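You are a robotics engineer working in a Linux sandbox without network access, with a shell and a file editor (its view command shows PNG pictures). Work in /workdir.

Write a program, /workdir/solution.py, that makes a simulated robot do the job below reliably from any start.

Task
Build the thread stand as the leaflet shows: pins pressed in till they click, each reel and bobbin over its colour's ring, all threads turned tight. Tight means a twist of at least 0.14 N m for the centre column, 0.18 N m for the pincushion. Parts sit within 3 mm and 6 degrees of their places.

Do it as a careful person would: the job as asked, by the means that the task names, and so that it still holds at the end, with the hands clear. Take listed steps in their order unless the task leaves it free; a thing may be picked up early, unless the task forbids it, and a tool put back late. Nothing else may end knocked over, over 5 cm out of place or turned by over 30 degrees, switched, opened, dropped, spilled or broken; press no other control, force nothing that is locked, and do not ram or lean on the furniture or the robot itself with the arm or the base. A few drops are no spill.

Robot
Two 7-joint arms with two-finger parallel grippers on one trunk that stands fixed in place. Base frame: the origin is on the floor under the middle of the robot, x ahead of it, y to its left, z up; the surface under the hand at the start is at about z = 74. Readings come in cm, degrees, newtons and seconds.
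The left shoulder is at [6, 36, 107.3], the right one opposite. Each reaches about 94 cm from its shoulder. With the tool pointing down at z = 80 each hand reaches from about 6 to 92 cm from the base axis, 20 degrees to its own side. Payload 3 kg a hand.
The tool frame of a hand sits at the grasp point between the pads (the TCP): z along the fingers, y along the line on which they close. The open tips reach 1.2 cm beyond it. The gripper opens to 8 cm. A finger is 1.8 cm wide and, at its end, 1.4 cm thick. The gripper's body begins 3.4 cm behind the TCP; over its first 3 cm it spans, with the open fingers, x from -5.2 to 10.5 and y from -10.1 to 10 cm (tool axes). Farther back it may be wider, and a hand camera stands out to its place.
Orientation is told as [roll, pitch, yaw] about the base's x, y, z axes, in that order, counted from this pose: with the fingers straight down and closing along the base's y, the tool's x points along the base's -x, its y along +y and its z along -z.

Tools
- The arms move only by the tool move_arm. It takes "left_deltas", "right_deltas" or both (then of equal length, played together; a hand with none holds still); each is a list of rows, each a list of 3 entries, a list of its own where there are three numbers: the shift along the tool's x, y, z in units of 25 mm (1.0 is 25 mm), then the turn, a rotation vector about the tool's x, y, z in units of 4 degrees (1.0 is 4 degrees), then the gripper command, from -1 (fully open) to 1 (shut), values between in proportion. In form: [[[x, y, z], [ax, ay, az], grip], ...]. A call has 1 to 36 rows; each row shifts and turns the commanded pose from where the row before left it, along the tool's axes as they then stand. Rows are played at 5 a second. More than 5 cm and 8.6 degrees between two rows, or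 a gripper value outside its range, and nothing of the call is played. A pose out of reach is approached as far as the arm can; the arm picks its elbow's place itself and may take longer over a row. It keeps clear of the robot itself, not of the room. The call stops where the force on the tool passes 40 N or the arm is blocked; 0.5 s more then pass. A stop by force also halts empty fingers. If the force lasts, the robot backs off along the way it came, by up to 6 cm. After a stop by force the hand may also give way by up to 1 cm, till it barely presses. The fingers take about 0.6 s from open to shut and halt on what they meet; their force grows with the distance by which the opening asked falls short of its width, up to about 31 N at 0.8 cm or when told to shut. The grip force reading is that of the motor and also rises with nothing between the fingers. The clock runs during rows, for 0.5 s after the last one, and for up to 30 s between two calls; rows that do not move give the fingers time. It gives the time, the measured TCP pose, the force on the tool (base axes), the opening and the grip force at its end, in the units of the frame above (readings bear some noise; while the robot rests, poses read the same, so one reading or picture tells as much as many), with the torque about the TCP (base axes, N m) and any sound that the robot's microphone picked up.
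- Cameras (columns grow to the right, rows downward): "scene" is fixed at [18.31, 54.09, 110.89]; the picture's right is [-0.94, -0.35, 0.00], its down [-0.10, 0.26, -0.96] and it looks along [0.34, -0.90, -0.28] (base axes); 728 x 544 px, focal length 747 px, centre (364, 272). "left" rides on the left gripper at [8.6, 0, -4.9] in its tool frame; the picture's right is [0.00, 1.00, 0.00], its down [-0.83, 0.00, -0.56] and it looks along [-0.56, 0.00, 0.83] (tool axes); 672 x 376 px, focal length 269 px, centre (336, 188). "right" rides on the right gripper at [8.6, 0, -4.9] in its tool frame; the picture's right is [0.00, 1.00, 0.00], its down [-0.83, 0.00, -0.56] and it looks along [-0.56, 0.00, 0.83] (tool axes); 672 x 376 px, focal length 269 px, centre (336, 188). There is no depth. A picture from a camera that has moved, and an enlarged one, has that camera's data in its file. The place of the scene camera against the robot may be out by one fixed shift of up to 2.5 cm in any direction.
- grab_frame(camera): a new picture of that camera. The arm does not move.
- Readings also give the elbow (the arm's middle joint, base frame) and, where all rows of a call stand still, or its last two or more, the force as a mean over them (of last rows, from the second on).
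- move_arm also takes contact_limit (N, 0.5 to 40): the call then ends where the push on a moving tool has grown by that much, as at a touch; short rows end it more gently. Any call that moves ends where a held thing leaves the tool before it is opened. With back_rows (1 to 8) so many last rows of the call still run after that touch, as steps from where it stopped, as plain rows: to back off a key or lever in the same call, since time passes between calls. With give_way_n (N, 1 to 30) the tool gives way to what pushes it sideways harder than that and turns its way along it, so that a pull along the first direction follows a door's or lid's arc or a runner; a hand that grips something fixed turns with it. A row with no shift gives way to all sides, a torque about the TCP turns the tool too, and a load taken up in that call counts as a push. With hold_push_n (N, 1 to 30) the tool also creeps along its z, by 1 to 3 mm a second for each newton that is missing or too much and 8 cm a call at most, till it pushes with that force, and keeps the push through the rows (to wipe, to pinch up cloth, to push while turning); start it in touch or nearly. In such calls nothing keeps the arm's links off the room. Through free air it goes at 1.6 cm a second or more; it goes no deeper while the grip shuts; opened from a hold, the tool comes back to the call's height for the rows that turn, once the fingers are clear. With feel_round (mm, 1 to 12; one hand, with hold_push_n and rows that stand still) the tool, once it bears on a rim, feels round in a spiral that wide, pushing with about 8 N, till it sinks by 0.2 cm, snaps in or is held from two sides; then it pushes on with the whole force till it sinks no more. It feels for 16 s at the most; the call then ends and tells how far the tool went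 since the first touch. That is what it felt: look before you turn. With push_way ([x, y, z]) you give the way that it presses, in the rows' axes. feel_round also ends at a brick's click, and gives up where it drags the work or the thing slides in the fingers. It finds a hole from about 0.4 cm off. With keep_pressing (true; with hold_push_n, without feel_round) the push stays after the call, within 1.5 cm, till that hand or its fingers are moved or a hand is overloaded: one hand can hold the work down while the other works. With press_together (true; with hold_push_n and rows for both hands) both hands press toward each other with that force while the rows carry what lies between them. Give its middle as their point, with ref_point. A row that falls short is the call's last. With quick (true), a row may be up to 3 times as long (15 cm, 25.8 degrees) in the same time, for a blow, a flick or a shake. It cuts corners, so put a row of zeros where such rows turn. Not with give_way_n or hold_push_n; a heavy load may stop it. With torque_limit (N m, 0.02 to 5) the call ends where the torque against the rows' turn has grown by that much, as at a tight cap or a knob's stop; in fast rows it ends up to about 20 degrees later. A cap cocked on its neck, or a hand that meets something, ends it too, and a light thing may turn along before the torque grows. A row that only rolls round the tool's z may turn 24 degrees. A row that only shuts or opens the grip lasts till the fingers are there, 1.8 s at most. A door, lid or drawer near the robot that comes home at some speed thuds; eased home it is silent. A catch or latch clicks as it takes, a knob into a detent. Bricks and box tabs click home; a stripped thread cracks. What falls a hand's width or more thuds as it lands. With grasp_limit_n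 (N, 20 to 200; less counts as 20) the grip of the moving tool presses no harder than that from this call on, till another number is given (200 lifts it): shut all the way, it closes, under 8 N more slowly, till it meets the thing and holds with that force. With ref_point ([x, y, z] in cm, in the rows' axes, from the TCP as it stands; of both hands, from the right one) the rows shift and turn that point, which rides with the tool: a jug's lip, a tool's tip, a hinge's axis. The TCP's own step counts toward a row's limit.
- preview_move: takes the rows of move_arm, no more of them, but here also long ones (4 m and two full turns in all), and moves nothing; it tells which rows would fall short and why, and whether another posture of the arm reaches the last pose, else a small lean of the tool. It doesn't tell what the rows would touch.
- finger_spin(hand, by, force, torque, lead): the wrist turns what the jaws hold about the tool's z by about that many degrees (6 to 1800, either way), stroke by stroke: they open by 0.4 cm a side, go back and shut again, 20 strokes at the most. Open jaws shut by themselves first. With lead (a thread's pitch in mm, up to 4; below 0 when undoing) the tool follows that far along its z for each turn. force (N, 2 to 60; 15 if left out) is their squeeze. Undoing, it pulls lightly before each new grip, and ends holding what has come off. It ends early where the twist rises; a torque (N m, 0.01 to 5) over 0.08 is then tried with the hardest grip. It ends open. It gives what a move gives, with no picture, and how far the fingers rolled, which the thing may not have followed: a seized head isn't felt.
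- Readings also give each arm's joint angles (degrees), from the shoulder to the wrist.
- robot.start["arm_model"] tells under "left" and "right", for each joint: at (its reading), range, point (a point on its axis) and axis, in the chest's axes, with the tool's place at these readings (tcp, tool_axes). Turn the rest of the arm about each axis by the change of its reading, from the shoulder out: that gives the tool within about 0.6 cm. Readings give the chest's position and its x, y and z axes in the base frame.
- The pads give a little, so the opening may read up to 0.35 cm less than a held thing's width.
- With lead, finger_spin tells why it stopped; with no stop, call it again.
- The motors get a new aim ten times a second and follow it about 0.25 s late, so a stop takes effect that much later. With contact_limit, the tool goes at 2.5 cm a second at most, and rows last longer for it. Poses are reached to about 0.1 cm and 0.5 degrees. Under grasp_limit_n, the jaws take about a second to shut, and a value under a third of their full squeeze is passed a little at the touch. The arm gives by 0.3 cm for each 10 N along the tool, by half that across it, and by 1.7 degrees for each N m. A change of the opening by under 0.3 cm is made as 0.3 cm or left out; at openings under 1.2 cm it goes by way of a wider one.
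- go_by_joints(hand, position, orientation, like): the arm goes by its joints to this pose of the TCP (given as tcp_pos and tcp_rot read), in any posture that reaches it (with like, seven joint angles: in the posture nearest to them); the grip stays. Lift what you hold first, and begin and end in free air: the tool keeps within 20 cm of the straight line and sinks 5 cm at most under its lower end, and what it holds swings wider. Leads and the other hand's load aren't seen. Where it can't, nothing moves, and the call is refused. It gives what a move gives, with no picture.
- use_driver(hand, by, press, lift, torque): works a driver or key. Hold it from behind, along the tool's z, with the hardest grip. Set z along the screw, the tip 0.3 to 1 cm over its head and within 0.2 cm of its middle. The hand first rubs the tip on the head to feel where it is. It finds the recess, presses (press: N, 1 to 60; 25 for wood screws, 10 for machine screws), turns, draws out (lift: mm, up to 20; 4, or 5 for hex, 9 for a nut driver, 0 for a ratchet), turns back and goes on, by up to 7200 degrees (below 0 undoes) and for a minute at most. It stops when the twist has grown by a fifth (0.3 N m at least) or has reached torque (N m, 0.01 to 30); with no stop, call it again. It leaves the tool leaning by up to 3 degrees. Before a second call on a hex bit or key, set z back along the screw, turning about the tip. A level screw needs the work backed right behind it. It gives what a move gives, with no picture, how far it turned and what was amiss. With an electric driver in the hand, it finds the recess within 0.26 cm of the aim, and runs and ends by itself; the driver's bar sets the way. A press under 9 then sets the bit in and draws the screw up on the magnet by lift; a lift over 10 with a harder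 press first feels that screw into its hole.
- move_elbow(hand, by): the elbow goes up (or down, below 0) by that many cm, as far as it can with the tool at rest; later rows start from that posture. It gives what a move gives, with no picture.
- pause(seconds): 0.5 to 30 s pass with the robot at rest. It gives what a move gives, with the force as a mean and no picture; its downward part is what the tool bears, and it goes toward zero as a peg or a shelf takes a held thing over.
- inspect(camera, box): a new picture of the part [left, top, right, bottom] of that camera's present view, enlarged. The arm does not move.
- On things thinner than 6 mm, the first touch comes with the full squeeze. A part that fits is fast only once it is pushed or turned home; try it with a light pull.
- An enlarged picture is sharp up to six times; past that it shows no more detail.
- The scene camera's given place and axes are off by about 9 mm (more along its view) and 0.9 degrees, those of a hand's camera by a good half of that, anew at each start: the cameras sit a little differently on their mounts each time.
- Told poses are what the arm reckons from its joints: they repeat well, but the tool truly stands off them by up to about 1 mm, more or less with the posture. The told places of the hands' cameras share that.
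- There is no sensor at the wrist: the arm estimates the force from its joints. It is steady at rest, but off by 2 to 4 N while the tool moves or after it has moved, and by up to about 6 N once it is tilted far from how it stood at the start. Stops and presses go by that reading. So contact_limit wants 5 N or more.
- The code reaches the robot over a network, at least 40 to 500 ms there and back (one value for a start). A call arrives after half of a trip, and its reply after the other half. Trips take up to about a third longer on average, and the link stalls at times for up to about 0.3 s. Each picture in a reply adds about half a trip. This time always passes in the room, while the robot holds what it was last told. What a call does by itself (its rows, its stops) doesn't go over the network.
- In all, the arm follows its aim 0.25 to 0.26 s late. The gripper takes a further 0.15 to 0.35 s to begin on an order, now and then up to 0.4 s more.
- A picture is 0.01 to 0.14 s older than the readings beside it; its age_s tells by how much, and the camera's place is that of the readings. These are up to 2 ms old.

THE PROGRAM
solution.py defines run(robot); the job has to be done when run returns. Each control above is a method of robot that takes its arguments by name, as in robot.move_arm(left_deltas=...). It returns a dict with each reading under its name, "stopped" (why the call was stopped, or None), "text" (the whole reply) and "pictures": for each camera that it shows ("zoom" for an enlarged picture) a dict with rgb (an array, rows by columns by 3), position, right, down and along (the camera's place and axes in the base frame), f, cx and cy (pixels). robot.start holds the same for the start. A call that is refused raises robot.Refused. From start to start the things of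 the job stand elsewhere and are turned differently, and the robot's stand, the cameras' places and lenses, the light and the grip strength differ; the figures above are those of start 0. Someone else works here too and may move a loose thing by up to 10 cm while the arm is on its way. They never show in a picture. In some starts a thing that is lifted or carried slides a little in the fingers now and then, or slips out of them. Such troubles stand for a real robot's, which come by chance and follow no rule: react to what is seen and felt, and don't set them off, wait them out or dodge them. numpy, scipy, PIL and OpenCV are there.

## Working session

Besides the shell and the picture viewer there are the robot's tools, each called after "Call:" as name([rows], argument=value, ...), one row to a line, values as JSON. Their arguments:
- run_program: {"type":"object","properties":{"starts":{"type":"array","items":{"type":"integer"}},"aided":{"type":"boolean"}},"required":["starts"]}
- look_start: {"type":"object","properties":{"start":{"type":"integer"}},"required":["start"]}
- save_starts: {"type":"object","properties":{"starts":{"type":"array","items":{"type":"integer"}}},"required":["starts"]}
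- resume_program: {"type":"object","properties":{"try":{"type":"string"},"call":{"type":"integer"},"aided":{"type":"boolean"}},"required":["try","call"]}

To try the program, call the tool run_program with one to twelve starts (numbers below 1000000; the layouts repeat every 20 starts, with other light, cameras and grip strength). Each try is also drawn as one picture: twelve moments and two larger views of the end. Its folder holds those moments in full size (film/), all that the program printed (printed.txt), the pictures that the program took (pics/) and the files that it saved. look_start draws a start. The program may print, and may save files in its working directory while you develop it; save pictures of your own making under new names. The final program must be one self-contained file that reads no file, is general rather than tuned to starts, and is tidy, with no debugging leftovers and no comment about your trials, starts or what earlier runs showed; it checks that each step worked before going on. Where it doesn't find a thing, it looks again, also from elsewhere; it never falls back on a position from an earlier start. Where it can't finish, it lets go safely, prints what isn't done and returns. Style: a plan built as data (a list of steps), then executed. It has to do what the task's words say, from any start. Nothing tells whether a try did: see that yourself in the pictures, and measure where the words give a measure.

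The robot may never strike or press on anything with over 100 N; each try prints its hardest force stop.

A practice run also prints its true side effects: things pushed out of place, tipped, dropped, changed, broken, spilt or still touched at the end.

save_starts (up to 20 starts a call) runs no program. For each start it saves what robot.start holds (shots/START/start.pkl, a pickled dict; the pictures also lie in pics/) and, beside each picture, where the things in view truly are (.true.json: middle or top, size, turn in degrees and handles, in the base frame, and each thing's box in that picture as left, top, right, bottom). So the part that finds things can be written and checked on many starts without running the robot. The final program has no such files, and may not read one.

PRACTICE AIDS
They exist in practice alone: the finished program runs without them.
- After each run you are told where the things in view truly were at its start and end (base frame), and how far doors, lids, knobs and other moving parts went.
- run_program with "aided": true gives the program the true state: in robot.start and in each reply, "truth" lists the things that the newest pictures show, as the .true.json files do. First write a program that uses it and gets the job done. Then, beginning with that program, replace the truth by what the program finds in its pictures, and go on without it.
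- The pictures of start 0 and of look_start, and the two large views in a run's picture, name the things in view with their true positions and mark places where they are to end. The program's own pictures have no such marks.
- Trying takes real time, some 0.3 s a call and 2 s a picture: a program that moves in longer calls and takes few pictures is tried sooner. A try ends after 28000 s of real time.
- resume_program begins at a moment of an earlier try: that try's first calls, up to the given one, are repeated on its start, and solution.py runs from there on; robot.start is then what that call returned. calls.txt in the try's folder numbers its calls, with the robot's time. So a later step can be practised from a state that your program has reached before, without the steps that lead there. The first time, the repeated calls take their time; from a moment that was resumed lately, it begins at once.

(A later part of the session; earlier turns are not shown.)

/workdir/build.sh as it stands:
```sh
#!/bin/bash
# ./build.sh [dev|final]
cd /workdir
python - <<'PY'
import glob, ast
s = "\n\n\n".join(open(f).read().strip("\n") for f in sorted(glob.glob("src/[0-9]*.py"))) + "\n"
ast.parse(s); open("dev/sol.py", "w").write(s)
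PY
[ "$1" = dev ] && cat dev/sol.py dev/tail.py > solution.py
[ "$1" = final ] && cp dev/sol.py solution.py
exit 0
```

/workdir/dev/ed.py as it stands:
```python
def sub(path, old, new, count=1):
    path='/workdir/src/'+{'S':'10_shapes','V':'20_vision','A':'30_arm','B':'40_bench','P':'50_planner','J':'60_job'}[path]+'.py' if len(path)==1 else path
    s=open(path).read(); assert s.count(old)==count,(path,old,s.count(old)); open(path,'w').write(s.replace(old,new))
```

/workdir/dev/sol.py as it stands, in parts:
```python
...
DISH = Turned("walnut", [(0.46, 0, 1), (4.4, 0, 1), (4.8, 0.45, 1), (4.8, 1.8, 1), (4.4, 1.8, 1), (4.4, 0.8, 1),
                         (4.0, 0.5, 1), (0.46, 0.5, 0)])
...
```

View /workdir/pics/a.png

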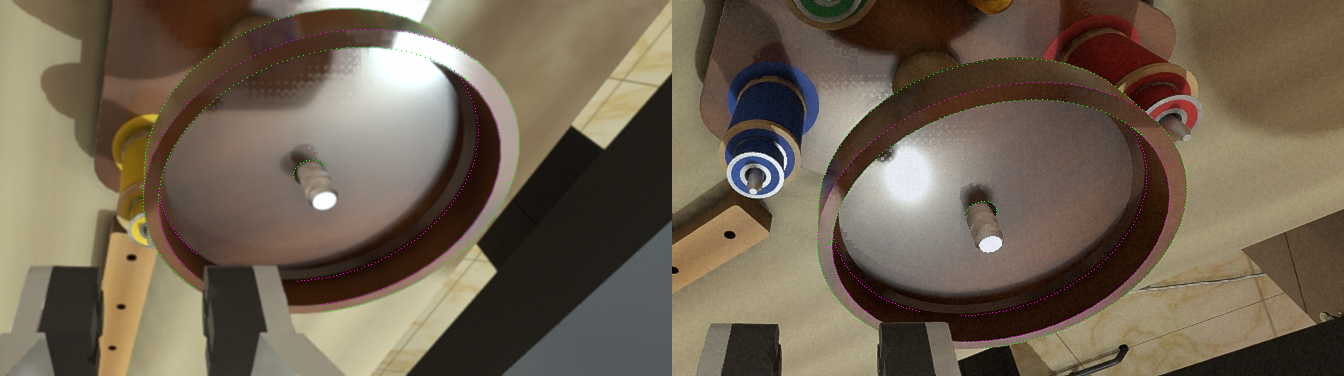

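```bash
cd /workdir/dev && python - <<'EOF'
from ed import sub
sub('V','''  # Upright steel mirrors the table, so its colour tells nothing.
''','''  # Upright steel mirrors the table, so its colour tells nothing.
    if shape is DISH:
        sums[0] = 0.5 * (sums[0] + sums[1])  # Its varnish may mirror a lamp.
''')
EOF
cd .. && ./build.sh dev
```

```text
(no output)
```

Call:
run_program(starts=[79,80,62,63,64,66])

```text
start 79: the program ran to its end; ended at 911 s after 227 calls; force stops 0; side effects: none; picture: runs/031_start79/film.png
truly, at the start (base frame, cm): stand base middle [46.0, -21.5, 75.8], turned -90.0 degrees; red reel middle [35.6, -40.2, 76.1], turned -103.0 degrees; red bobbin middle [31.8, -15.3, 74.6], turned -158.0 degrees; yellow reel middle [38.0, -6.3, 76.1], turned -68.0 degrees; yellow bobbin middle [32.3, -21.9, 74.6], turned -143.0 degrees; blue reel middle [44.0, -1.1, 76.1], turned 119.0 degrees; blue bobbin middle [32.8, -45.4, 74.6], turned 31.0 degrees; green reel middle [57.8, 2.7, 76.1], turned 129.0 degrees; green bobbin middle [40.3, -34.2, 74.6], turned -5.0 degrees; thimble middle [57.7, -32.4, 75.1], turned -148.0 degrees; button dish middle [51.6, -44.3, 74.9], turned -142.0 degrees; reel pin middle [49.5, 8.5, 78.4], turned 90.0 degrees; reel pin middle [49.5, 3.5, 78.4], turned 90.0 degrees; reel pin middle [49.5, -1.5, 78.4], turned 90.0 degrees; reel pin middle [49.5, -6.5, 78.4], turned 90.0 degrees; centre column middle [61.7, -13.3, 75.6], turned 48.0 degrees
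truly, at the end (base frame, cm): stand base middle [46.0, -21.5, 75.8], turned -90.0 degrees; red reel middle [35.6, -40.2, 76.1], turned -103.0 degrees; red bobbin middle [31.8, -15.3, 74.6], turned -158.0 degrees; yellow reel middle [38.0, -6.3, 76.1], turned -68.0 degrees; yellow bobbin middle [32.3, -21.9, 74.6], turned -143.0 degrees; blue reel middle [44.0, -1.1, 76.1], turned 119.0 degrees; blue bobbin middle [32.8, -45.4, 74.6], turned 31.0 degrees; green reel middle [57.8, 2.7, 76.1], turned 129.0 degrees; green bobbin middle [40.3, -34.2, 74.6], turned -5.0 degrees; thimble middle [57.7, -32.4, 75.1], turned -148.0 degrees; button dish middle [51.6, -44.3, 74.9], turned -142.0 degrees; reel pin middle [42.3, -16.6, 76.8], turned -166.0 degrees; reel pin middle [49.6, -15.3, 79.0], turned 89.0 degrees; reel pin middle [49.6, -27.7, 79.0], turned 91.0 degrees; reel pin middle [42.4, -27.7, 79.0], turned 88.0 degrees; centre column middle [46.0, -21.5, 81.3], turned -96.0 degrees
184 !! not in the expected place: pin for the red ring
199 !! the pin for the red ring lies otherwise than the grip was planned for
201 !! the pin for the red ring lies otherwise than the grip was planned for
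203 !! the pin for the red ring lies otherwise than the grip was planned for
205 !! the pin for the red ring lies otherwise than the grip was planned for
207 !! the pin for the red ring lies otherwise than the grip was planned for
209 !! the pin for the red ring lies otherwise than the grip was planned for
211 !! the pin for the red ring lies otherwise than the grip was planned for
213 !! the pin for the red ring lies otherwise than the grip was planned for
215 !! the pin for the red ring lies otherwise than the grip was planned for
217 !! the pin for the red ring lies otherwise than the grip was planned for
219 !! the pin for the red ring lies otherwise than the grip was planned for
221 !! the pin for the red ring lies otherwise than the grip was planned for
223 !! the pin for the red ring lies otherwise than the grip was planned for
225 !! the pin for the red ring lies otherwise than the grip was planned for
227 Not done: pin for the red ring, green reel, blue reel, yellow reel, red reel, green bobbin
227 === END calls 227 wall 949

start 80: the program ran to its end; ended at 1126 s after 350 calls; force stops 0; side effects: none; picture: runs/031_start80/film.png
truly, at the start (base frame, cm): stand base middle [46.0, -26.5, 75.8], turned -90.0 degrees; red reel middle [36.3, -7.9, 76.1], turned 138.0 degrees; red bobbin middle [42.3, -3.5, 74.6], turned 121.0 degrees; yellow reel middle [53.7, -13.3, 76.1], turned 90.0 degrees; yellow bobbin middle [42.2, -11.5, 74.6], turned 82.0 degrees; blue reel middle [60.7, 9.6, 76.1], turned 173.0 degrees; blue bobbin middle [33.8, -33.5, 74.6], turned 58.0 degrees; green reel middle [35.8, 0.4, 76.1], turned -91.0 degrees; green bobbin middle [44.7, -39.9, 74.6], turned 132.0 degrees; thimble middle [43.3, -57.0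, 75.1], turned 34.0 degrees; button dish middle [48.6, -48.4, 74.9], turned 3.0 degrees; reel pin middle [49.5, 3.5, 78.4], turned 90.0 degrees; reel pin middle [49.5, -1.5, 78.4], turned 90.0 degrees; reel pin middle [49.5, -6.5, 78.4], turned 90.0 degrees; reel pin middle [49.5, -11.5, 78.4], turned 90.0 degrees; centre column middle [36.0, -40.5, 75.6], turned -46.0 degrees
truly, at the end (base frame, cm): stand base middle [46.0, -26.5, 75.8], turned -90.0 degrees; red reel middle [42.4, -20.4, 78.6], turned 138.0 degrees; red bobbin middle [42.4, -20.4, 81.3], turned 129.0 degrees; yellow reel middle [49.6, -20.3, 78.6], turned 98.0 degrees; yellow bobbin middle [49.6, -20.3, 81.3], turned 152.0 degrees; blue reel middle [49.4, -32.7, 78.6], turned 164.0 degrees; blue bobbin middle [49.4, -32.7, 81.3], turned -13.0 degrees; green reel middle [42.3, -32.7, 78.6], turned -92.0 degrees; green bobbin middle [42.3, -32.7, 81.3], turned 168.0 degrees; thimble middle [41.3, -26.6, 77.3], turned -26.0 degrees; button dish middle [46.0, -26.5, 85.6], turned 6.0 degrees; reel pin middle [42.4, -20.3, 79.0], turned 91.0 degrees; reel pin middle [49.6, -20.3, 79.0], turned 89.0 degrees; reel pin middle [49.5, -32.7, 79.0], turned 90.0 degrees; reel pin middle [42.4, -32.7, 79.0], turned 59.0 degrees; centre column middle [46.0, -26.5, 81.3], turned -69.0 degrees
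The thread stand is built.
350 === END calls 350 wall 1037

start 62: the program ran to its end; ended at 1116 s after 319 calls; force stops 0; side effects: none; picture: runs/031_start62/film.png
truly, at the start (base frame, cm): stand base middle [44.3, -20.1, 75.8], turned -84.0 degrees; red reel middle [58.9, 2.9, 76.1], turned -19.0 degrees; red bobbin middle [57.1, -26.3, 74.6], turned 80.0 degrees; yellow reel middle [33.0, -8.7, 76.1], turned -17.0 degrees; yellow bobbin middle [60.9, 10.7, 74.6], turned -75.0 degrees; blue reel middle [44.3, 9.5, 76.1], turned -57.0 degrees; blue bobbin middle [31.3, -13.9, 74.6], turned 12.0 degrees; green reel middle [44.0, -5.6, 76.1], turned 77.0 degrees; green bobbin middle [44.3, -0.1, 74.6], turned -6.0 degrees; thimble middle [62.9, -18.3, 75.1], turned -23.0 degrees; button dish middle [57.8, -43.4, 74.9], turned -105.0 degrees; reel pin middle [49.5, 8.5, 78.4], turned 90.0 degrees; reel pin middle [49.5, 3.5, 78.4], turned 90.0 degrees; reel pin middle [49.5, -1.5, 78.4], turned 90.0 degrees; reel pin middle [49.5, -6.5, 78.4], turned 90.0 degrees; centre column middle [43.2, -45.8, 75.6], turned -11.0 degrees
truly, at the end (base frame, cm): stand base middle [44.3, -20.1, 75.8], turned -84.0 degrees; red reel middle [40.1, -14.3, 78.6], turned -24.0 degrees; red bobbin middle [40.1, -14.3, 81.3], turned 88.0 degrees; yellow reel middle [47.3, -13.5, 78.6], turned -22.0 degrees; yellow bobbin middle [47.3, -13.6, 81.3], turned -78.0 degrees; blue reel middle [48.5, -25.9, 78.6], turned -61.0 degrees; blue bobbin middle [48.5, -25.9, 81.3], turned 26.0 degrees; green reel middle [41.4, -26.7, 78.6], turned 63.0 degrees; green bobbin middle [41.3, -26.7, 81.3], turned 4.0 degrees; thimble middle [39.6, -20.5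, 77.3], turned -26.0 degrees; button dish middle [44.3, -20.2, 85.6], turned -108.0 degrees; reel pin middle [40.1, -14.3, 79.0], turned 86.0 degrees; reel pin middle [47.2, -13.6, 79.0], turned 87.0 degrees; reel pin middle [48.5, -25.9, 79.0], turned 75.0 degrees; reel pin middle [41.3, -26.7, 79.0], turned 88.0 degrees; centre column middle [44.3, -20.1, 81.3], turned -84.0 degrees
203 !! not in the expected place: blue bobbin
The thread stand is built.
319 === END calls 319 wall 1009

start 63: the program ran to its end; ended at 1126 s after 315 calls; force stops 0; side effects: none; picture: runs/031_start63/film.png
truly, at the start (base frame, cm): stand base middle [66.2, -29.0, 75.8], turned 160.0 degrees; red reel middle [54.2, 0.4, 76.1], turned 13.0 degrees; red bobbin middle [50.0, -16.1, 74.6], turned -89.0 degrees; yellow reel middle [70.8, 6.2, 76.1], turned -172.0 degrees; yellow bobbin middle [58.2, -6.3, 74.6], turned -121.0 degrees; blue reel middle [48.4, -1.0, 76.1], turned 29.0 degrees; blue bobbin middle [57.9, -14.8, 74.6], turned 146.0 degrees; green reel middle [44.9, -22.5, 76.1], turned 7.0 degrees; green bobbin middle [51.0, -30.9, 74.6], turned 27.0 degrees; thimble middle [70.8, -45.2, 75.1], turned -140.0 degrees; button dish middle [59.2, -46.6, 74.9], turned -180.0 degrees; reel pin middle [64.5, -1.5, 78.4], turned 90.0 degrees; reel pin middle [64.5, -6.5, 78.4], turned 90.0 degrees; reel pin middle [64.5, -11.5, 78.4], turned 90.0 degrees; reel pin middle [64.5, -16.5, 78.4], turned 90.0 degrees; centre column middle [55.2, -59.2, 75.6], turned 11.0 degrees
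truly, at the end (base frame, cm): stand base middle [66.2, -29.0, 75.8], turned 160.0 degrees; red reel middle [73.4, -27.7, 78.6], turned 15.0 degrees; red bobbin middle [73.4, -27.7, 81.3], turned -89.0 degrees; yellow reel middle [70.9, -34.4, 78.6], turned -170.0 degrees; yellow bobbin middle [70.9, -34.4, 81.3], turned -123.0 degrees; blue reel middle [59.1, -30.2, 78.6], turned 39.0 degrees; blue bobbin middle [59.1, -30.3, 81.3], turned 145.0 degrees; green reel middle [61.6, -23.5, 78.6], turned 7.0 degrees; green bobbin middle [61.6, -23.5, 81.3], turned -22.0 degrees; thimble middle [67.9, -24.5, 77.3], turned 0.0 degrees; button dish middle [66.3, -29.0, 85.6], turned -173.0 degrees; reel pin middle [73.3, -27.7, 79.0], turned 91.0 degrees; reel pin middle [70.9, -34.4, 79.0], turned 89.0 degrees; reel pin middle [59.1, -30.3, 79.0], turned 133.0 degrees; reel pin middle [61.6, -23.5, 79.0], turned 110.0 degrees; centre column middle [66.2, -29.0, 81.3], turned -112.0 degrees
37 !! not in the expected place: centre column
The thread stand is built.
315 === END calls 315 wall 1073

start 64: the program ran to its end; ended at 1072 s after 321 calls; force stops 0; side effects: none; picture: runs/031_start64/film.png
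truly, at the start (base frame, cm): stand base middle [62.0, -21.8, 75.8], turned -91.0 degrees; red reel middle [76.9, -17.7, 76.1], turned 176.0 degrees; red bobbin middle [60.1, -47.1, 74.6], turned -33.0 degrees; yellow reel middle [51.6, 3.8, 76.1], turned -59.0 degrees; yellow bobbin middle [44.7, -21.0, 74.6], turned -29.0 degrees; blue reel middle [51.0, -12.5, 76.1], turned -58.0 degrees; blue bobbin middle [51.0, -41.7, 74.6], turned 120.0 degrees; green reel middle [75.0, -12.1, 76.1], turned 118.0 degrees; green bobbin middle [49.3, -20.5, 74.6], turned 56.0 degrees; thimble middle [51.2, -33.0, 75.1], turned -64.0 degrees; button dish middle [71.6, -44.7, 74.9], turned 91.0 degrees; reel pin middle [64.5, 8.5, 78.4], turned 90.0 degrees; reel pin middle [64.5, 3.5, 78.4], turned 90.0 degrees; reel pin middle [64.5, -1.5, 78.4], turned 90.0 degrees; reel pin middle [64.5, -6.5, 78.4], turned 90.0 degrees; centre column middle [51.6, -6.6, 75.6], turned -6.0 degrees
truly, at the end (base frame, cm): stand base middle [61.9, -21.8, 75.8], turned -91.0 degrees; red reel middle [58.5, -15.6, 78.6], turned -165.0 degrees; red bobbin middle [58.5, -15.6, 81.3], turned -44.0 degrees; yellow reel middle [65.7, -15.7, 78.6], turned -60.0 degrees; yellow bobbin middle [65.8, -15.7, 81.3], turned -30.0 degrees; blue reel middle [65.4, -28.1, 78.6], turned -70.0 degrees; blue bobbin middle [65.4, -28.1, 81.3], turned 119.0 degrees; green reel middle [58.2, -28.0, 78.6], turned 137.0 degrees; green bobbin middle [58.2, -28.0, 81.3], turned 64.0 degrees; thimble middle [57.3, -21.7, 77.3], turned -66.0 degrees; button dish middle [62.0, -21.8, 85.6], turned 87.0 degrees; reel pin middle [65.4, -28.1, 79.0], turned 90.0 degrees; reel pin middle [58.2, -27.9, 79.0], turned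 100.0 degrees; centre column middle [61.9, -21.8, 81.3], turned -108.0 degrees; pincushion middle [61.9, -21.8, 87.7], turned -10.0 degrees; iron handle middle [60.0, 44.2, 83.1], turned -90.0 degrees
The thread stand is built.
321 === END calls 321 wall 1014

start 66: the program ran to its end; ended at 1153 s after 332 calls; force stops 1, the hardest at 40 N; side effects: none; picture: runs/031_start66/film.png
truly, at the start (base frame, cm): stand base middle [60.9, -22.6, 75.8], turned -95.0 degrees; red reel middle [51.7, 11.1, 76.1], turned -138.0 degrees; red bobbin middle [51.1, 3.7, 74.6], turned 14.0 degrees; yellow reel middle [58.1, 14.3, 76.1], turned 144.0 degrees; yellow bobbin middle [81.9, 6.0, 74.6], turned 119.0 degrees; blue reel middle [55.4, -4.0, 76.1], turned -113.0 degrees; blue bobbin middle [53.6, -46.6, 74.6], turned -172.0 degrees; green reel middle [76.9, -23.7, 76.1], turned 145.0 degrees; green bobbin middle [49.2, -29.4, 74.6], turned -103.0 degrees; thimble middle [49.8, -19.1, 75.1], turned 139.0 degrees; button dish middle [65.8, -44.5, 74.9], turned -18.0 degrees; reel pin middle [64.5, 8.5, 78.4], turned 90.0 degrees; reel pin middle [64.5, 3.5, 78.4], turned 90.0 degrees; reel pin middle [64.5, -1.5, 78.4], turned 90.0 degrees; reel pin middle [64.5, -6.5, 78.4], turned 90.0 degrees; centre column middle [46.1, -38.0, 75.6], turned -173.0 degrees
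truly, at the end (base frame, cm): stand base middle [60.9, -22.6, 75.8], turned -95.0 degrees; red reel middle [57.9, -16.2, 78.6], turned -133.0 degrees; red bobbin middle [57.9, -16.2, 81.3], turned 17.0 degrees; yellow reel middle [65.1, -16.9, 78.6], turned 159.0 degrees; yellow bobbin middle [65.1, -16.7, 81.3], turned 28.0 degrees; blue reel middle [63.8, -29.1, 78.6], turned -108.0 degrees; blue bobbin middle [63.9, -29.1, 81.3], turned 177.0 degrees; green reel middle [56.6, -28.4, 78.6], turned 159.0 degrees; green bobbin middle [56.6, -28.4, 81.3], turned -134.0 degrees; thimble middle [56.2, -22.2, 77.3], turned 126.0 degrees; button dish middle [60.9, -22.5, 85.6], turned -12.0 degrees; reel pin middle [57.9, -16.1, 79.0], turned 93.0 degrees; reel pin middle [65.1, -16.8, 79.0], turned 94.0 degrees; reel pin middle [63.9, -29.1, 79.0], turned 93.0 degrees; reel pin middle [56.7, -28.4, 79.0], turned 105.0 degrees; centre column middle [60.9, -22.6, 81.3], turned 131.0 degrees
52 !! the centre column slipped out of the fingers
The thread stand is built.
332 === END calls 332 wall 1049
```

```bash
cd /workdir; awk '/=== pin for the yellow/{f=1} f' runs/031_start79/log.txt | sed -E 's/ J\[[^]]*\]//' | cut -c1-200 | grep -v "look_at/looks\|track_stand" | head -120; grep -B7 -A4 "passed its limit" runs/031_start66/log.txt | cut -c1-230
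```

```text
=== pin for the yellow ring call 105 wall 456
   next_move pin for the yellow ring right cost 1.8 yaw 100 tilt -0 roll 0 direct 
  106 t438 r move_a22  [49.37 3.45 84.51] [0.1 -0.2 99.9] F[-1 -2 -0] w1.76 
  107 t440 r move_a10  [49.40 3.46 100.07] [0.1 -0.2 99.9] F[1 -0 -1] w1.76 
  108 t443 r go_by_ {'position': [41.493418132192055, -3.716636383641756, 107.3], 'orientation': [0, 0, 42.298003633275506], 'like': [42.298003633275506, -11.519244867990125, -0.0, 131.29822232649087,
  109 t447 r move_a16  [49.37 3.61 85.19] [0.0 -0.2 100.1] F[-0 -1 0] w1.76 
  110 picture pick/new
   refit pin for the yellow ring True [49.49 3.54 74.60] ax[0.00 -0.00 1.00] [0.79 1.00 1.00] 
  111 t449 r move_a3  [49.37 3.61 85.19] [0.0 -0.2 100.0] F[-0 -1 0] w1.76 
  112 t451 r move_a9 {'contact_limit': 10} [49.40 3.63 81.33] [0.0 -0.2 100.0] F[-1 -1 0] w1.76 
  113 t453 r move_a5  [49.49 3.59 81.20] [0.0 -0.2 100.0] F[0 0 0] w1.76 
  114 t455 r move_a3  [49.49 3.59 81.22] [0.0 -0.2 100.0] F[0 0 0] w0.47 
   pick pin for the yellow ring held [0.07 0.00 6.62] ax[-0.00 -0.00 -1.00] (10s)
  115 t459 r move_a16  [49.48 -15.13 83.98] [0.0 -0.2 100.0] F[0 -0 -0] w0.47 
  116 picture line_up/engage
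   measure_load [0.09 -0.00 6.62] ax[-0.00 -0.00 -1.00] [0.71 1.00 0.81] 
  117 t462 r move_a5  [49.47 -15.11 83.20] [0.0 -0.2 100.0] F[-0 -1 0] w0.47 
  118 t464 r move_a5  [49.56 -15.19 83.25] [0.0 -0.2 100.0] F[0 -1 -0] w0.47 
  119 t466 r move_a10 {'contact_limit': 7} [49.59 -15.19 82.48] [0.0 -0.2 100.0] F[0 -1 -1] w0.47 stopped in row 7 (right hand): touch
   lower True above 0.64 lead 1.00 gap 0.00 foot [0.02 -0.02] load [0.09 -0.00 6.62] 
  120 t468 r move_a8 {'hold_push_n': 20} [49.70 -15.12 81.81] [0.0 -0.2 100.0] F[-5 -3 19] w0.50 heard: snap
  121 t471 r move_a3  [49.60 -15.14 81.82] [0.0 -0.2 100.0] F[-0 -1 1] w1.80 
=== pin for the red ring call 121 wall 480
   next_move pin for the red ring right cost 2.0 yaw 80 tilt 0 roll 0 direct 
  122 t476 r move_a17  [49.31 8.46 84.42] [0.3 -0.1 79.8] F[-2 -2 -0] w1.80 
  123 t478 r move_a10  [49.28 8.37 100.03] [0.3 -0.1 79.8] F[0 -0 0] w1.80 
  124 t480 r go_by_ {'position': [39.479777863717935, -1.6334506145389298, 107.3], 'orientation': [0, 0, 45.756938924054936], 'like': [45.756938924054936, -11.51924486799006, -0.0, 131.2982223264908, 
  125 t484 r move_a16  [49.52 8.41 85.15] [0.0 0.6 80.1] F[-1 -2 0] w1.80 
  126 picture pick/new
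   refit pin for the red ring True [49.51 8.53 74.60] ax[0.00 -0.00 1.00] [0.76 1.00 1.00] 
  127 t486 r move_a3  [49.52 8.41 85.14] [0.0 0.6 80.1] F[-1 -2 0] w1.80 
  128 t489 r move_a9 {'contact_limit': 10} [49.56 8.41 81.29] [0.0 0.6 80.1] F[-0 -1 1] w1.80 
  129 t491 r move_a5  [49.50 8.51 81.24] [0.0 0.6 80.1] F[-1 -1 0] w1.80 
  130 t493 r move_a3  [49.52 8.51 81.16] [0.0 0.6 80.1] F[-1 -1 0] w0.50 
   pick pin for the red ring held [-0.09 -0.00 6.56] ax[0.01 -0.00 -1.00] (8s)
  131 t497 r move_a18  [42.44 -15.45 84.13] [0.1 0.8 80.2] F[-1 -1 -1] w0.40 
  132 picture line_up/engage
   measure_load SLID [-0.58 0.07 5.65] ax[0.01 -0.00 -1.00] [0.36 1.00 0.64] 
  133 t500 r move_a4  [41.69 -15.83 84.22] [0.1 0.8 80.2] F[0 -1 0] w0.40 
  134 t502 r move_a20 {'contact_limit': 7} [41.72 -15.84 84.09] [0.1 0.8 80.2] F[-0 -0 -0] w0.40 stopped in row 3 (right hand): touch
  135 t503 r move_a5  [41.72 -15.86 85.27] [0.1 0.8 80.2] F[-1 -1 -2] w0.40 
  136 t505 r move_a6  [42.49 -16.03 83.75] [0.0 0.8 80.0] F[-0 -10 18] w0.40 
  137 picture line_up/engage
   measure_load [-0.58 0.07 5.65] ax[0.01 -0.00 -1.00] [0.17 1.00 0.67] 
  138 t509 r move_a6  [42.30 -15.78 81.94] [-0.3 0.4 79.8] F[0 -6 10] w0.47 
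  139 t511 r move_a6  [42.26 -15.65 81.92] [-0.1 0.5 80.0] F[0 -0 1] w0.47 
  140 t513 r move_a6  [42.29 -15.79 82.18] [-0.1 0.5 80.0] F[0 -1 1] w0.47 
  141 t514 r move_a5  [42.36 -15.88 82.25] [-0.1 0.5 80.0] F[0 -0 0] w0.47 
  142 t516 r move_a9 {'contact_limit': 7} [42.36 -15.91 81.87] [0.0 0.5 80.0] F[-1 -1 2] w0.47 stopped in row 4 (right hand): touch
   lower False above 0.99 lead 1.00 gap 0.00 foot [-0.06 0.00] load [-0.58 0.07 5.65] 
  143 t518 r move_a5  [42.35 -15.88 83.07] [-0.1 0.5 80.0] F[1 1 -2] w0.47 
  144 picture line_up/engage
   measure_load [-0.58 0.07 5.65] ax[0.01 -0.00 -1.00] [0.02 1.00 0.69] 
  145 t521 r move_a5  [42.30 -15.70 82.31] [-0.1 0.5 80.0] F[0 -1 -0] w0.47 
  146 t523 r move_a5  [42.28 -15.78 82.27] [-0.1 0.5 80.0] F[1 -0 0] w0.47 
  147 t524 r move_a9 {'contact_limit': 7} [42.29 -15.82 82.16] [-0.1 0.5 80.0] F[0 -0 0] w0.47 stopped in row 3 (right hand): touch
   lower False above 1.28 lead 1.00 gap 0.00 foot [-0.00 0.05] load [-0.58 0.07 5.65] 
  148 t526 r move_a6  [42.39 -15.60 82.27] [-0.1 0.5 80.0] F[0 -1 0] w0.47 
  149 t528 r move_a5  [42.38 -15.62 82.36] [-0.1 0.5 80.0] F[-1 -0 0] w0.47 
  150 t530 r move_a5  [42.38 -15.71 82.24] [-0.1 0.5 80.0] F[0 -0 1] w0.47 
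  151 t531 r move_a9 {'contact_limit': 7} [42.34 -15.71 82.16] [-0.1 0.5 80.0] F[1 -0 1] w0.47 stopped in row 3 (right hand): touch
   lower False above 1.28 lead 1.00 gap 0.00 foot [0.12 0.02] load [-0.58 0.07 5.65] 
  152 t533 r move_a6  [42.21 -16.04 82.30] [0.2 1.0 80.0] F[-0 0 1] w0.47 
  153 t535 r move_a5  [42.34 -15.95 82.28] [0.2 1.0 80.0] F[-0 -0 1] w0.47 
  154 t536 r move_a5  [42.22 -15.98 82.27] [0.2 1.0 80.0] F[0 -1 1] w0.47 
  155 t538 r move_a5  [42.25 -15.97 82.34] [0.2 1.0 80.0] F[-0 -1 0] w0.47 
  156 t540 r move_a10 {'contact_limit': 7} [42.32 -15.98 82.15] [0.2 1.0 80.0] F[-1 0 0] w0.47 stopped in row 4 (right hand): touch
   lower False above 1.27 lead 1.00 gap 0.00 foot [-0.20 0.02] load [-0.58 0.07 5.65] 
  157 t542 r move_a6  [42.47 -15.87 82.31] [-0.1 0.6 80.0] F[-0 -0 -0] w0.47 
  158 t543 r move_a10 {'contact_limit': 7} [42.46 -15.87 82.09] [0.0 0.5 80.0] F[-1 -1 0] w0.47 stopped in row 4 (right hand): touch
   lower False above 1.21 lead 1.00 gap 0.00 foot [-0.02 -0.12] load [-0.58 0.07 5.65] 
  159 t545 r move_a6  [42.18 -15.89 82.28] [-0.1 0.6 80.0] F[-1 0 0] w0.47 
  160 t547 r move_a9 {'contact_limit': 7} [42.20 -15.86 82.06] [-0.1 0.6 80.0] F[-0 -0 0] w0.47 stopped in row 3 (right hand): touch
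   lower False above 1.18 lead 1.00 gap 0.00 foot [-0.06 0.13] load [-0.58 0.07 5.65] 
  161 t549 r move_a6  [42.43 -15.63 82.31] [0.0 0.6 80.0] F[-0 -1 -0] w0.47 
  162 t550 r move_a5  [42.54 -15.62 82.26] [-0.1 0.6 80.0] F[-1 -0 -0] w0.47 
  163 t552 r move_a5  [42.51 -15.61 82.31] [-0.1 0.5 80.0] F[1 -1 -1] w0.47 
  164 t554 r move_a5  [42.43 -15.61 82.30] [-0.1 0.6 80.0] F[0 -1 0] w0.47 
  165 t556 r move_a10 {'contact_limit': 7} [42.45 -15.66 81.99] [0.0 0.6 80.0] F[-1 -1 -1] w0.47 stopped in row 5 (right hand): touch
   lower False above 1.11 lead 1.00 gap 0.00 foot [0.18 -0.07] load [-0.58 0.07 5.65] 
  166 t558 r move_a5  [42.45 -15.67 83.23] [-0.1 0.5 80.0] F[0 -0 -1] w0.47 
  167 picture line_up/engage
   measure_load [-0.80 0.07 5.81] ax[0.01 -0.00 -1.00] [0.01 1.00 0.69] 
  168 t560 r move_a3  [42.30 -16.01 83.31] [0.0 0.6 80.0] F[1 -0 -1] w0.47 
  169 picture line_up/engage
   measure_load [-0.80 0.07 5.81] ax[0.01 -0.00 -1.00] [0.01 1.00 0.66] 
  170 t563 r move_a5  [42.39 -16.10 82.44] [0.0 0.6 80.0] F[0 0 1] w0.47 
  171 t565 r move_a10 {'contact_limit': 7} [42.35 -16.16 81.93] [0.0 0.6 80.1] F[-0 -1 -0] w0.47 stopped in row 6 (right hand): touch
   lower False above 0.89 lead 1.00 gap 0.00 foot [-0.13 -0.03] load [-0.80 0.07 5.81] 
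  172 t567 r move_a6  [42.49 -16.01 82.43] [0.0 0.6 80.0] F[0 0 0] w0.47 
  173 t569 r move_a5  [42.38 -16.07 82.44] [0.0 0.6 80.0] F[1 -0 0] w0.47 
  174 t571 r move_a5  [42.41 -16.02 82.46] [0.0 0.6 80.0] F[-0 -0 0] w0.47 
  175 t573 r move_a10 {'contact_limit': 7} [42.43 -16.04 81.91] [0.0 0.6 80.0] F[0 1 0] w0.47 stopped in row 6 (right hand): touch
   lower False above 0.87 lead 1.00 gap 0.00 foot [0.01 -0.09] load [-0.80 0.07 5.81] 
  176 t575 r move_a6  [42.24 -16.04 82.46] [0.0 0.6 80.0] F[-1 -0 0] w0.47 
  177 t577 r move_a5  [42.16 -16.08 82.40] [0.0 0.6 80.0] F[-1 -1 -0] w0.47 
  178 t578 r move_a9 {'contact_limit': 7} [42.14 -16.16 81.83] [0.0 0.3 80.1] F[-1 -2 -0] w0.47 stopped in row 6 (right hand): touch
  179 t580 r move_a6 {'contact_limit': 13} [42.15 -16.18 81.70] [-0.1 0.3 80.1] F[-1 -1 -1] w0.47 stopped in row 4 (right hand): touch
   lower False above 0.66 lead 1.00 gap 0.00 foot [-0.15 0.16] load [-0.80 0.07 5.81] (3s)
  180 t582 r move_a7  [42.26 -16.25 82.42] [0.2 0.8 80.1] F[-0 0 0] w0.47 
  181 t584 r move_a9 {'contact_limit': 7} [42.27 -16.27 81.62] [0.2 0.7 80.1] F[-1 -1 0] w0.47 stopped in row 6 (right hand): touch
   lower True above 0.58 lead 1.00 gap 0.00 foot [-0.26 0.05] load [-0.80 0.07 5.81] 
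  182 t586 r move_a3  [42.28 -16.27 81.62] [0.2 0.7 80.1] F[-0 -0 -0] w1.76 
=== pin for the red ring call 182 wall 575
  183 t592 r move_a21  [42.40 -15.25 86.41] [0.2 0.2 159.9] F[-0 -1 -1] w1.76 
  184 picture pick/new
   refit pin for the red ring False [42.40 -15.29 75.80] ax[0.00 -0.00 1.00] [-0.12 1.00 1.00] 
!! not in the expected place: pin for the red ring
=== pin for the red ring call 184 wall 578
  185 t594 r move_a7  [42.42 -15.23 95.84] [0.2 0.2 159.9] F[0 -1 -1] w1.76 
  186 t596 r move_a3  [42.43 -15.23 95.83] [0.2 0.2 159.9] F[0 -1 -1] w0.00 
  187 t603 r move_a29  [42.42 -15.16 91.43] [-0.3 20.0 -5.3] F[0 -1 0] w0.00 
  189 t607 r move_a16  [42.38 -15.14 91.48] [-0.1 20.2 64.8] F[-1 -0 -1] w0.00 
  191 t612 r move_a16  [44.27 -17.41 91.24] [-0.2 10.0 129.6] F[-2 0 0] w0.00 
   seek pin for the red ring True [42.90 -12.88 77.09] ax[-0.15 -0.98 -0.10] [0.50 0.83 2.73] (13s)
  193 t629 r move_a15  [42.85 -14.58 86.39] [-0.3 20.1 73.2] F[0 -2 1] w0.00 
  195 t634 r move_a19  [42.57 -16.67 86.59] [0.0 9.9 -16.6] F[-1 -2 -0] w0.00 
   refit pin for the red ring True [42.89 -12.92 77.09] ax[-0.15 -0.98 -0.10] [0.67 0.62 2.00] 
   next_move PINCH pin for the red ring left cost 15.0 yaw 171 tilt 30 roll 5 RELAY [59.33 -14.70 74.89] ax[-0.17 0.98 -0.10] (15s)
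  197 t654 r move_a26  [44.00 -59.26 120.13] [-0.1 0.0 -0.1] F[0 -1 -0] w0.00 
  243 t814 r move_a36  [81.81 6.29 84.46] [0.2 32.0 -169.9] F[-1 1 1] w3.29 J[21 69 16 54 -44 33 -135] 
  244 t817 r move_a7  [81.83 6.29 79.67] [0.2 32.1 -170.0] F[0 -0 1] w3.29 J[22 76 15 48 -44 31 -135] 
  245 picture pick/new
   refit yellow bobbin True [81.83 6.17 74.00] ax[0.00 0.00 1.00] [0.78 0.99 1.00] 
  246 t819 r move_a3  [81.69 6.26 79.68] [0.2 32.1 -170.0] F[-0 1 1] w3.29 J[22 75 15 49 -44 31 -135] 
  247 t822 r move_a9 {'contact_limit': 10} [81.67 6.25 75.83] [0.2 32.1 -170.0] F[0 -0 2] w3.29 J[23 82 15 41 -43 31 -136] 
  248 t823 r move_a5  [81.84 6.26 75.71] [0.2 32.1 -170.0] F[-1 -0 1] w3.29 J[23 83 15 40 -43 31 -137] 
  249 t825 r move_a5  [81.79 6.16 75.67] [0.2 32.0 -170.0] F[-2 -1 2] w3.29 J[23 83 15 40 -43 31 -137] stopped in row 5 (right hand): the force on the tool passed its limit at 40 N (the readings are from after the stop)
  250 t827 r move_a3  [81.79 6.17 75.66] [0.2 32.1 -170.0] F[-1 -1 0] w1.85 J[23 83 15 40 -43 31 -137] 
   pick yellow bobbin held [-0.85 0.00 1.43] ax[0.53 0.00 -0.85] (11s)
  251 t832 r move_a22  [64.93 -16.74 85.68] [0.2 32.1 95.0] F[2 -0 -1] w1.85 J[31 35 -6 101 -31 60 -50] 
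  252 picture line_up/engage
```

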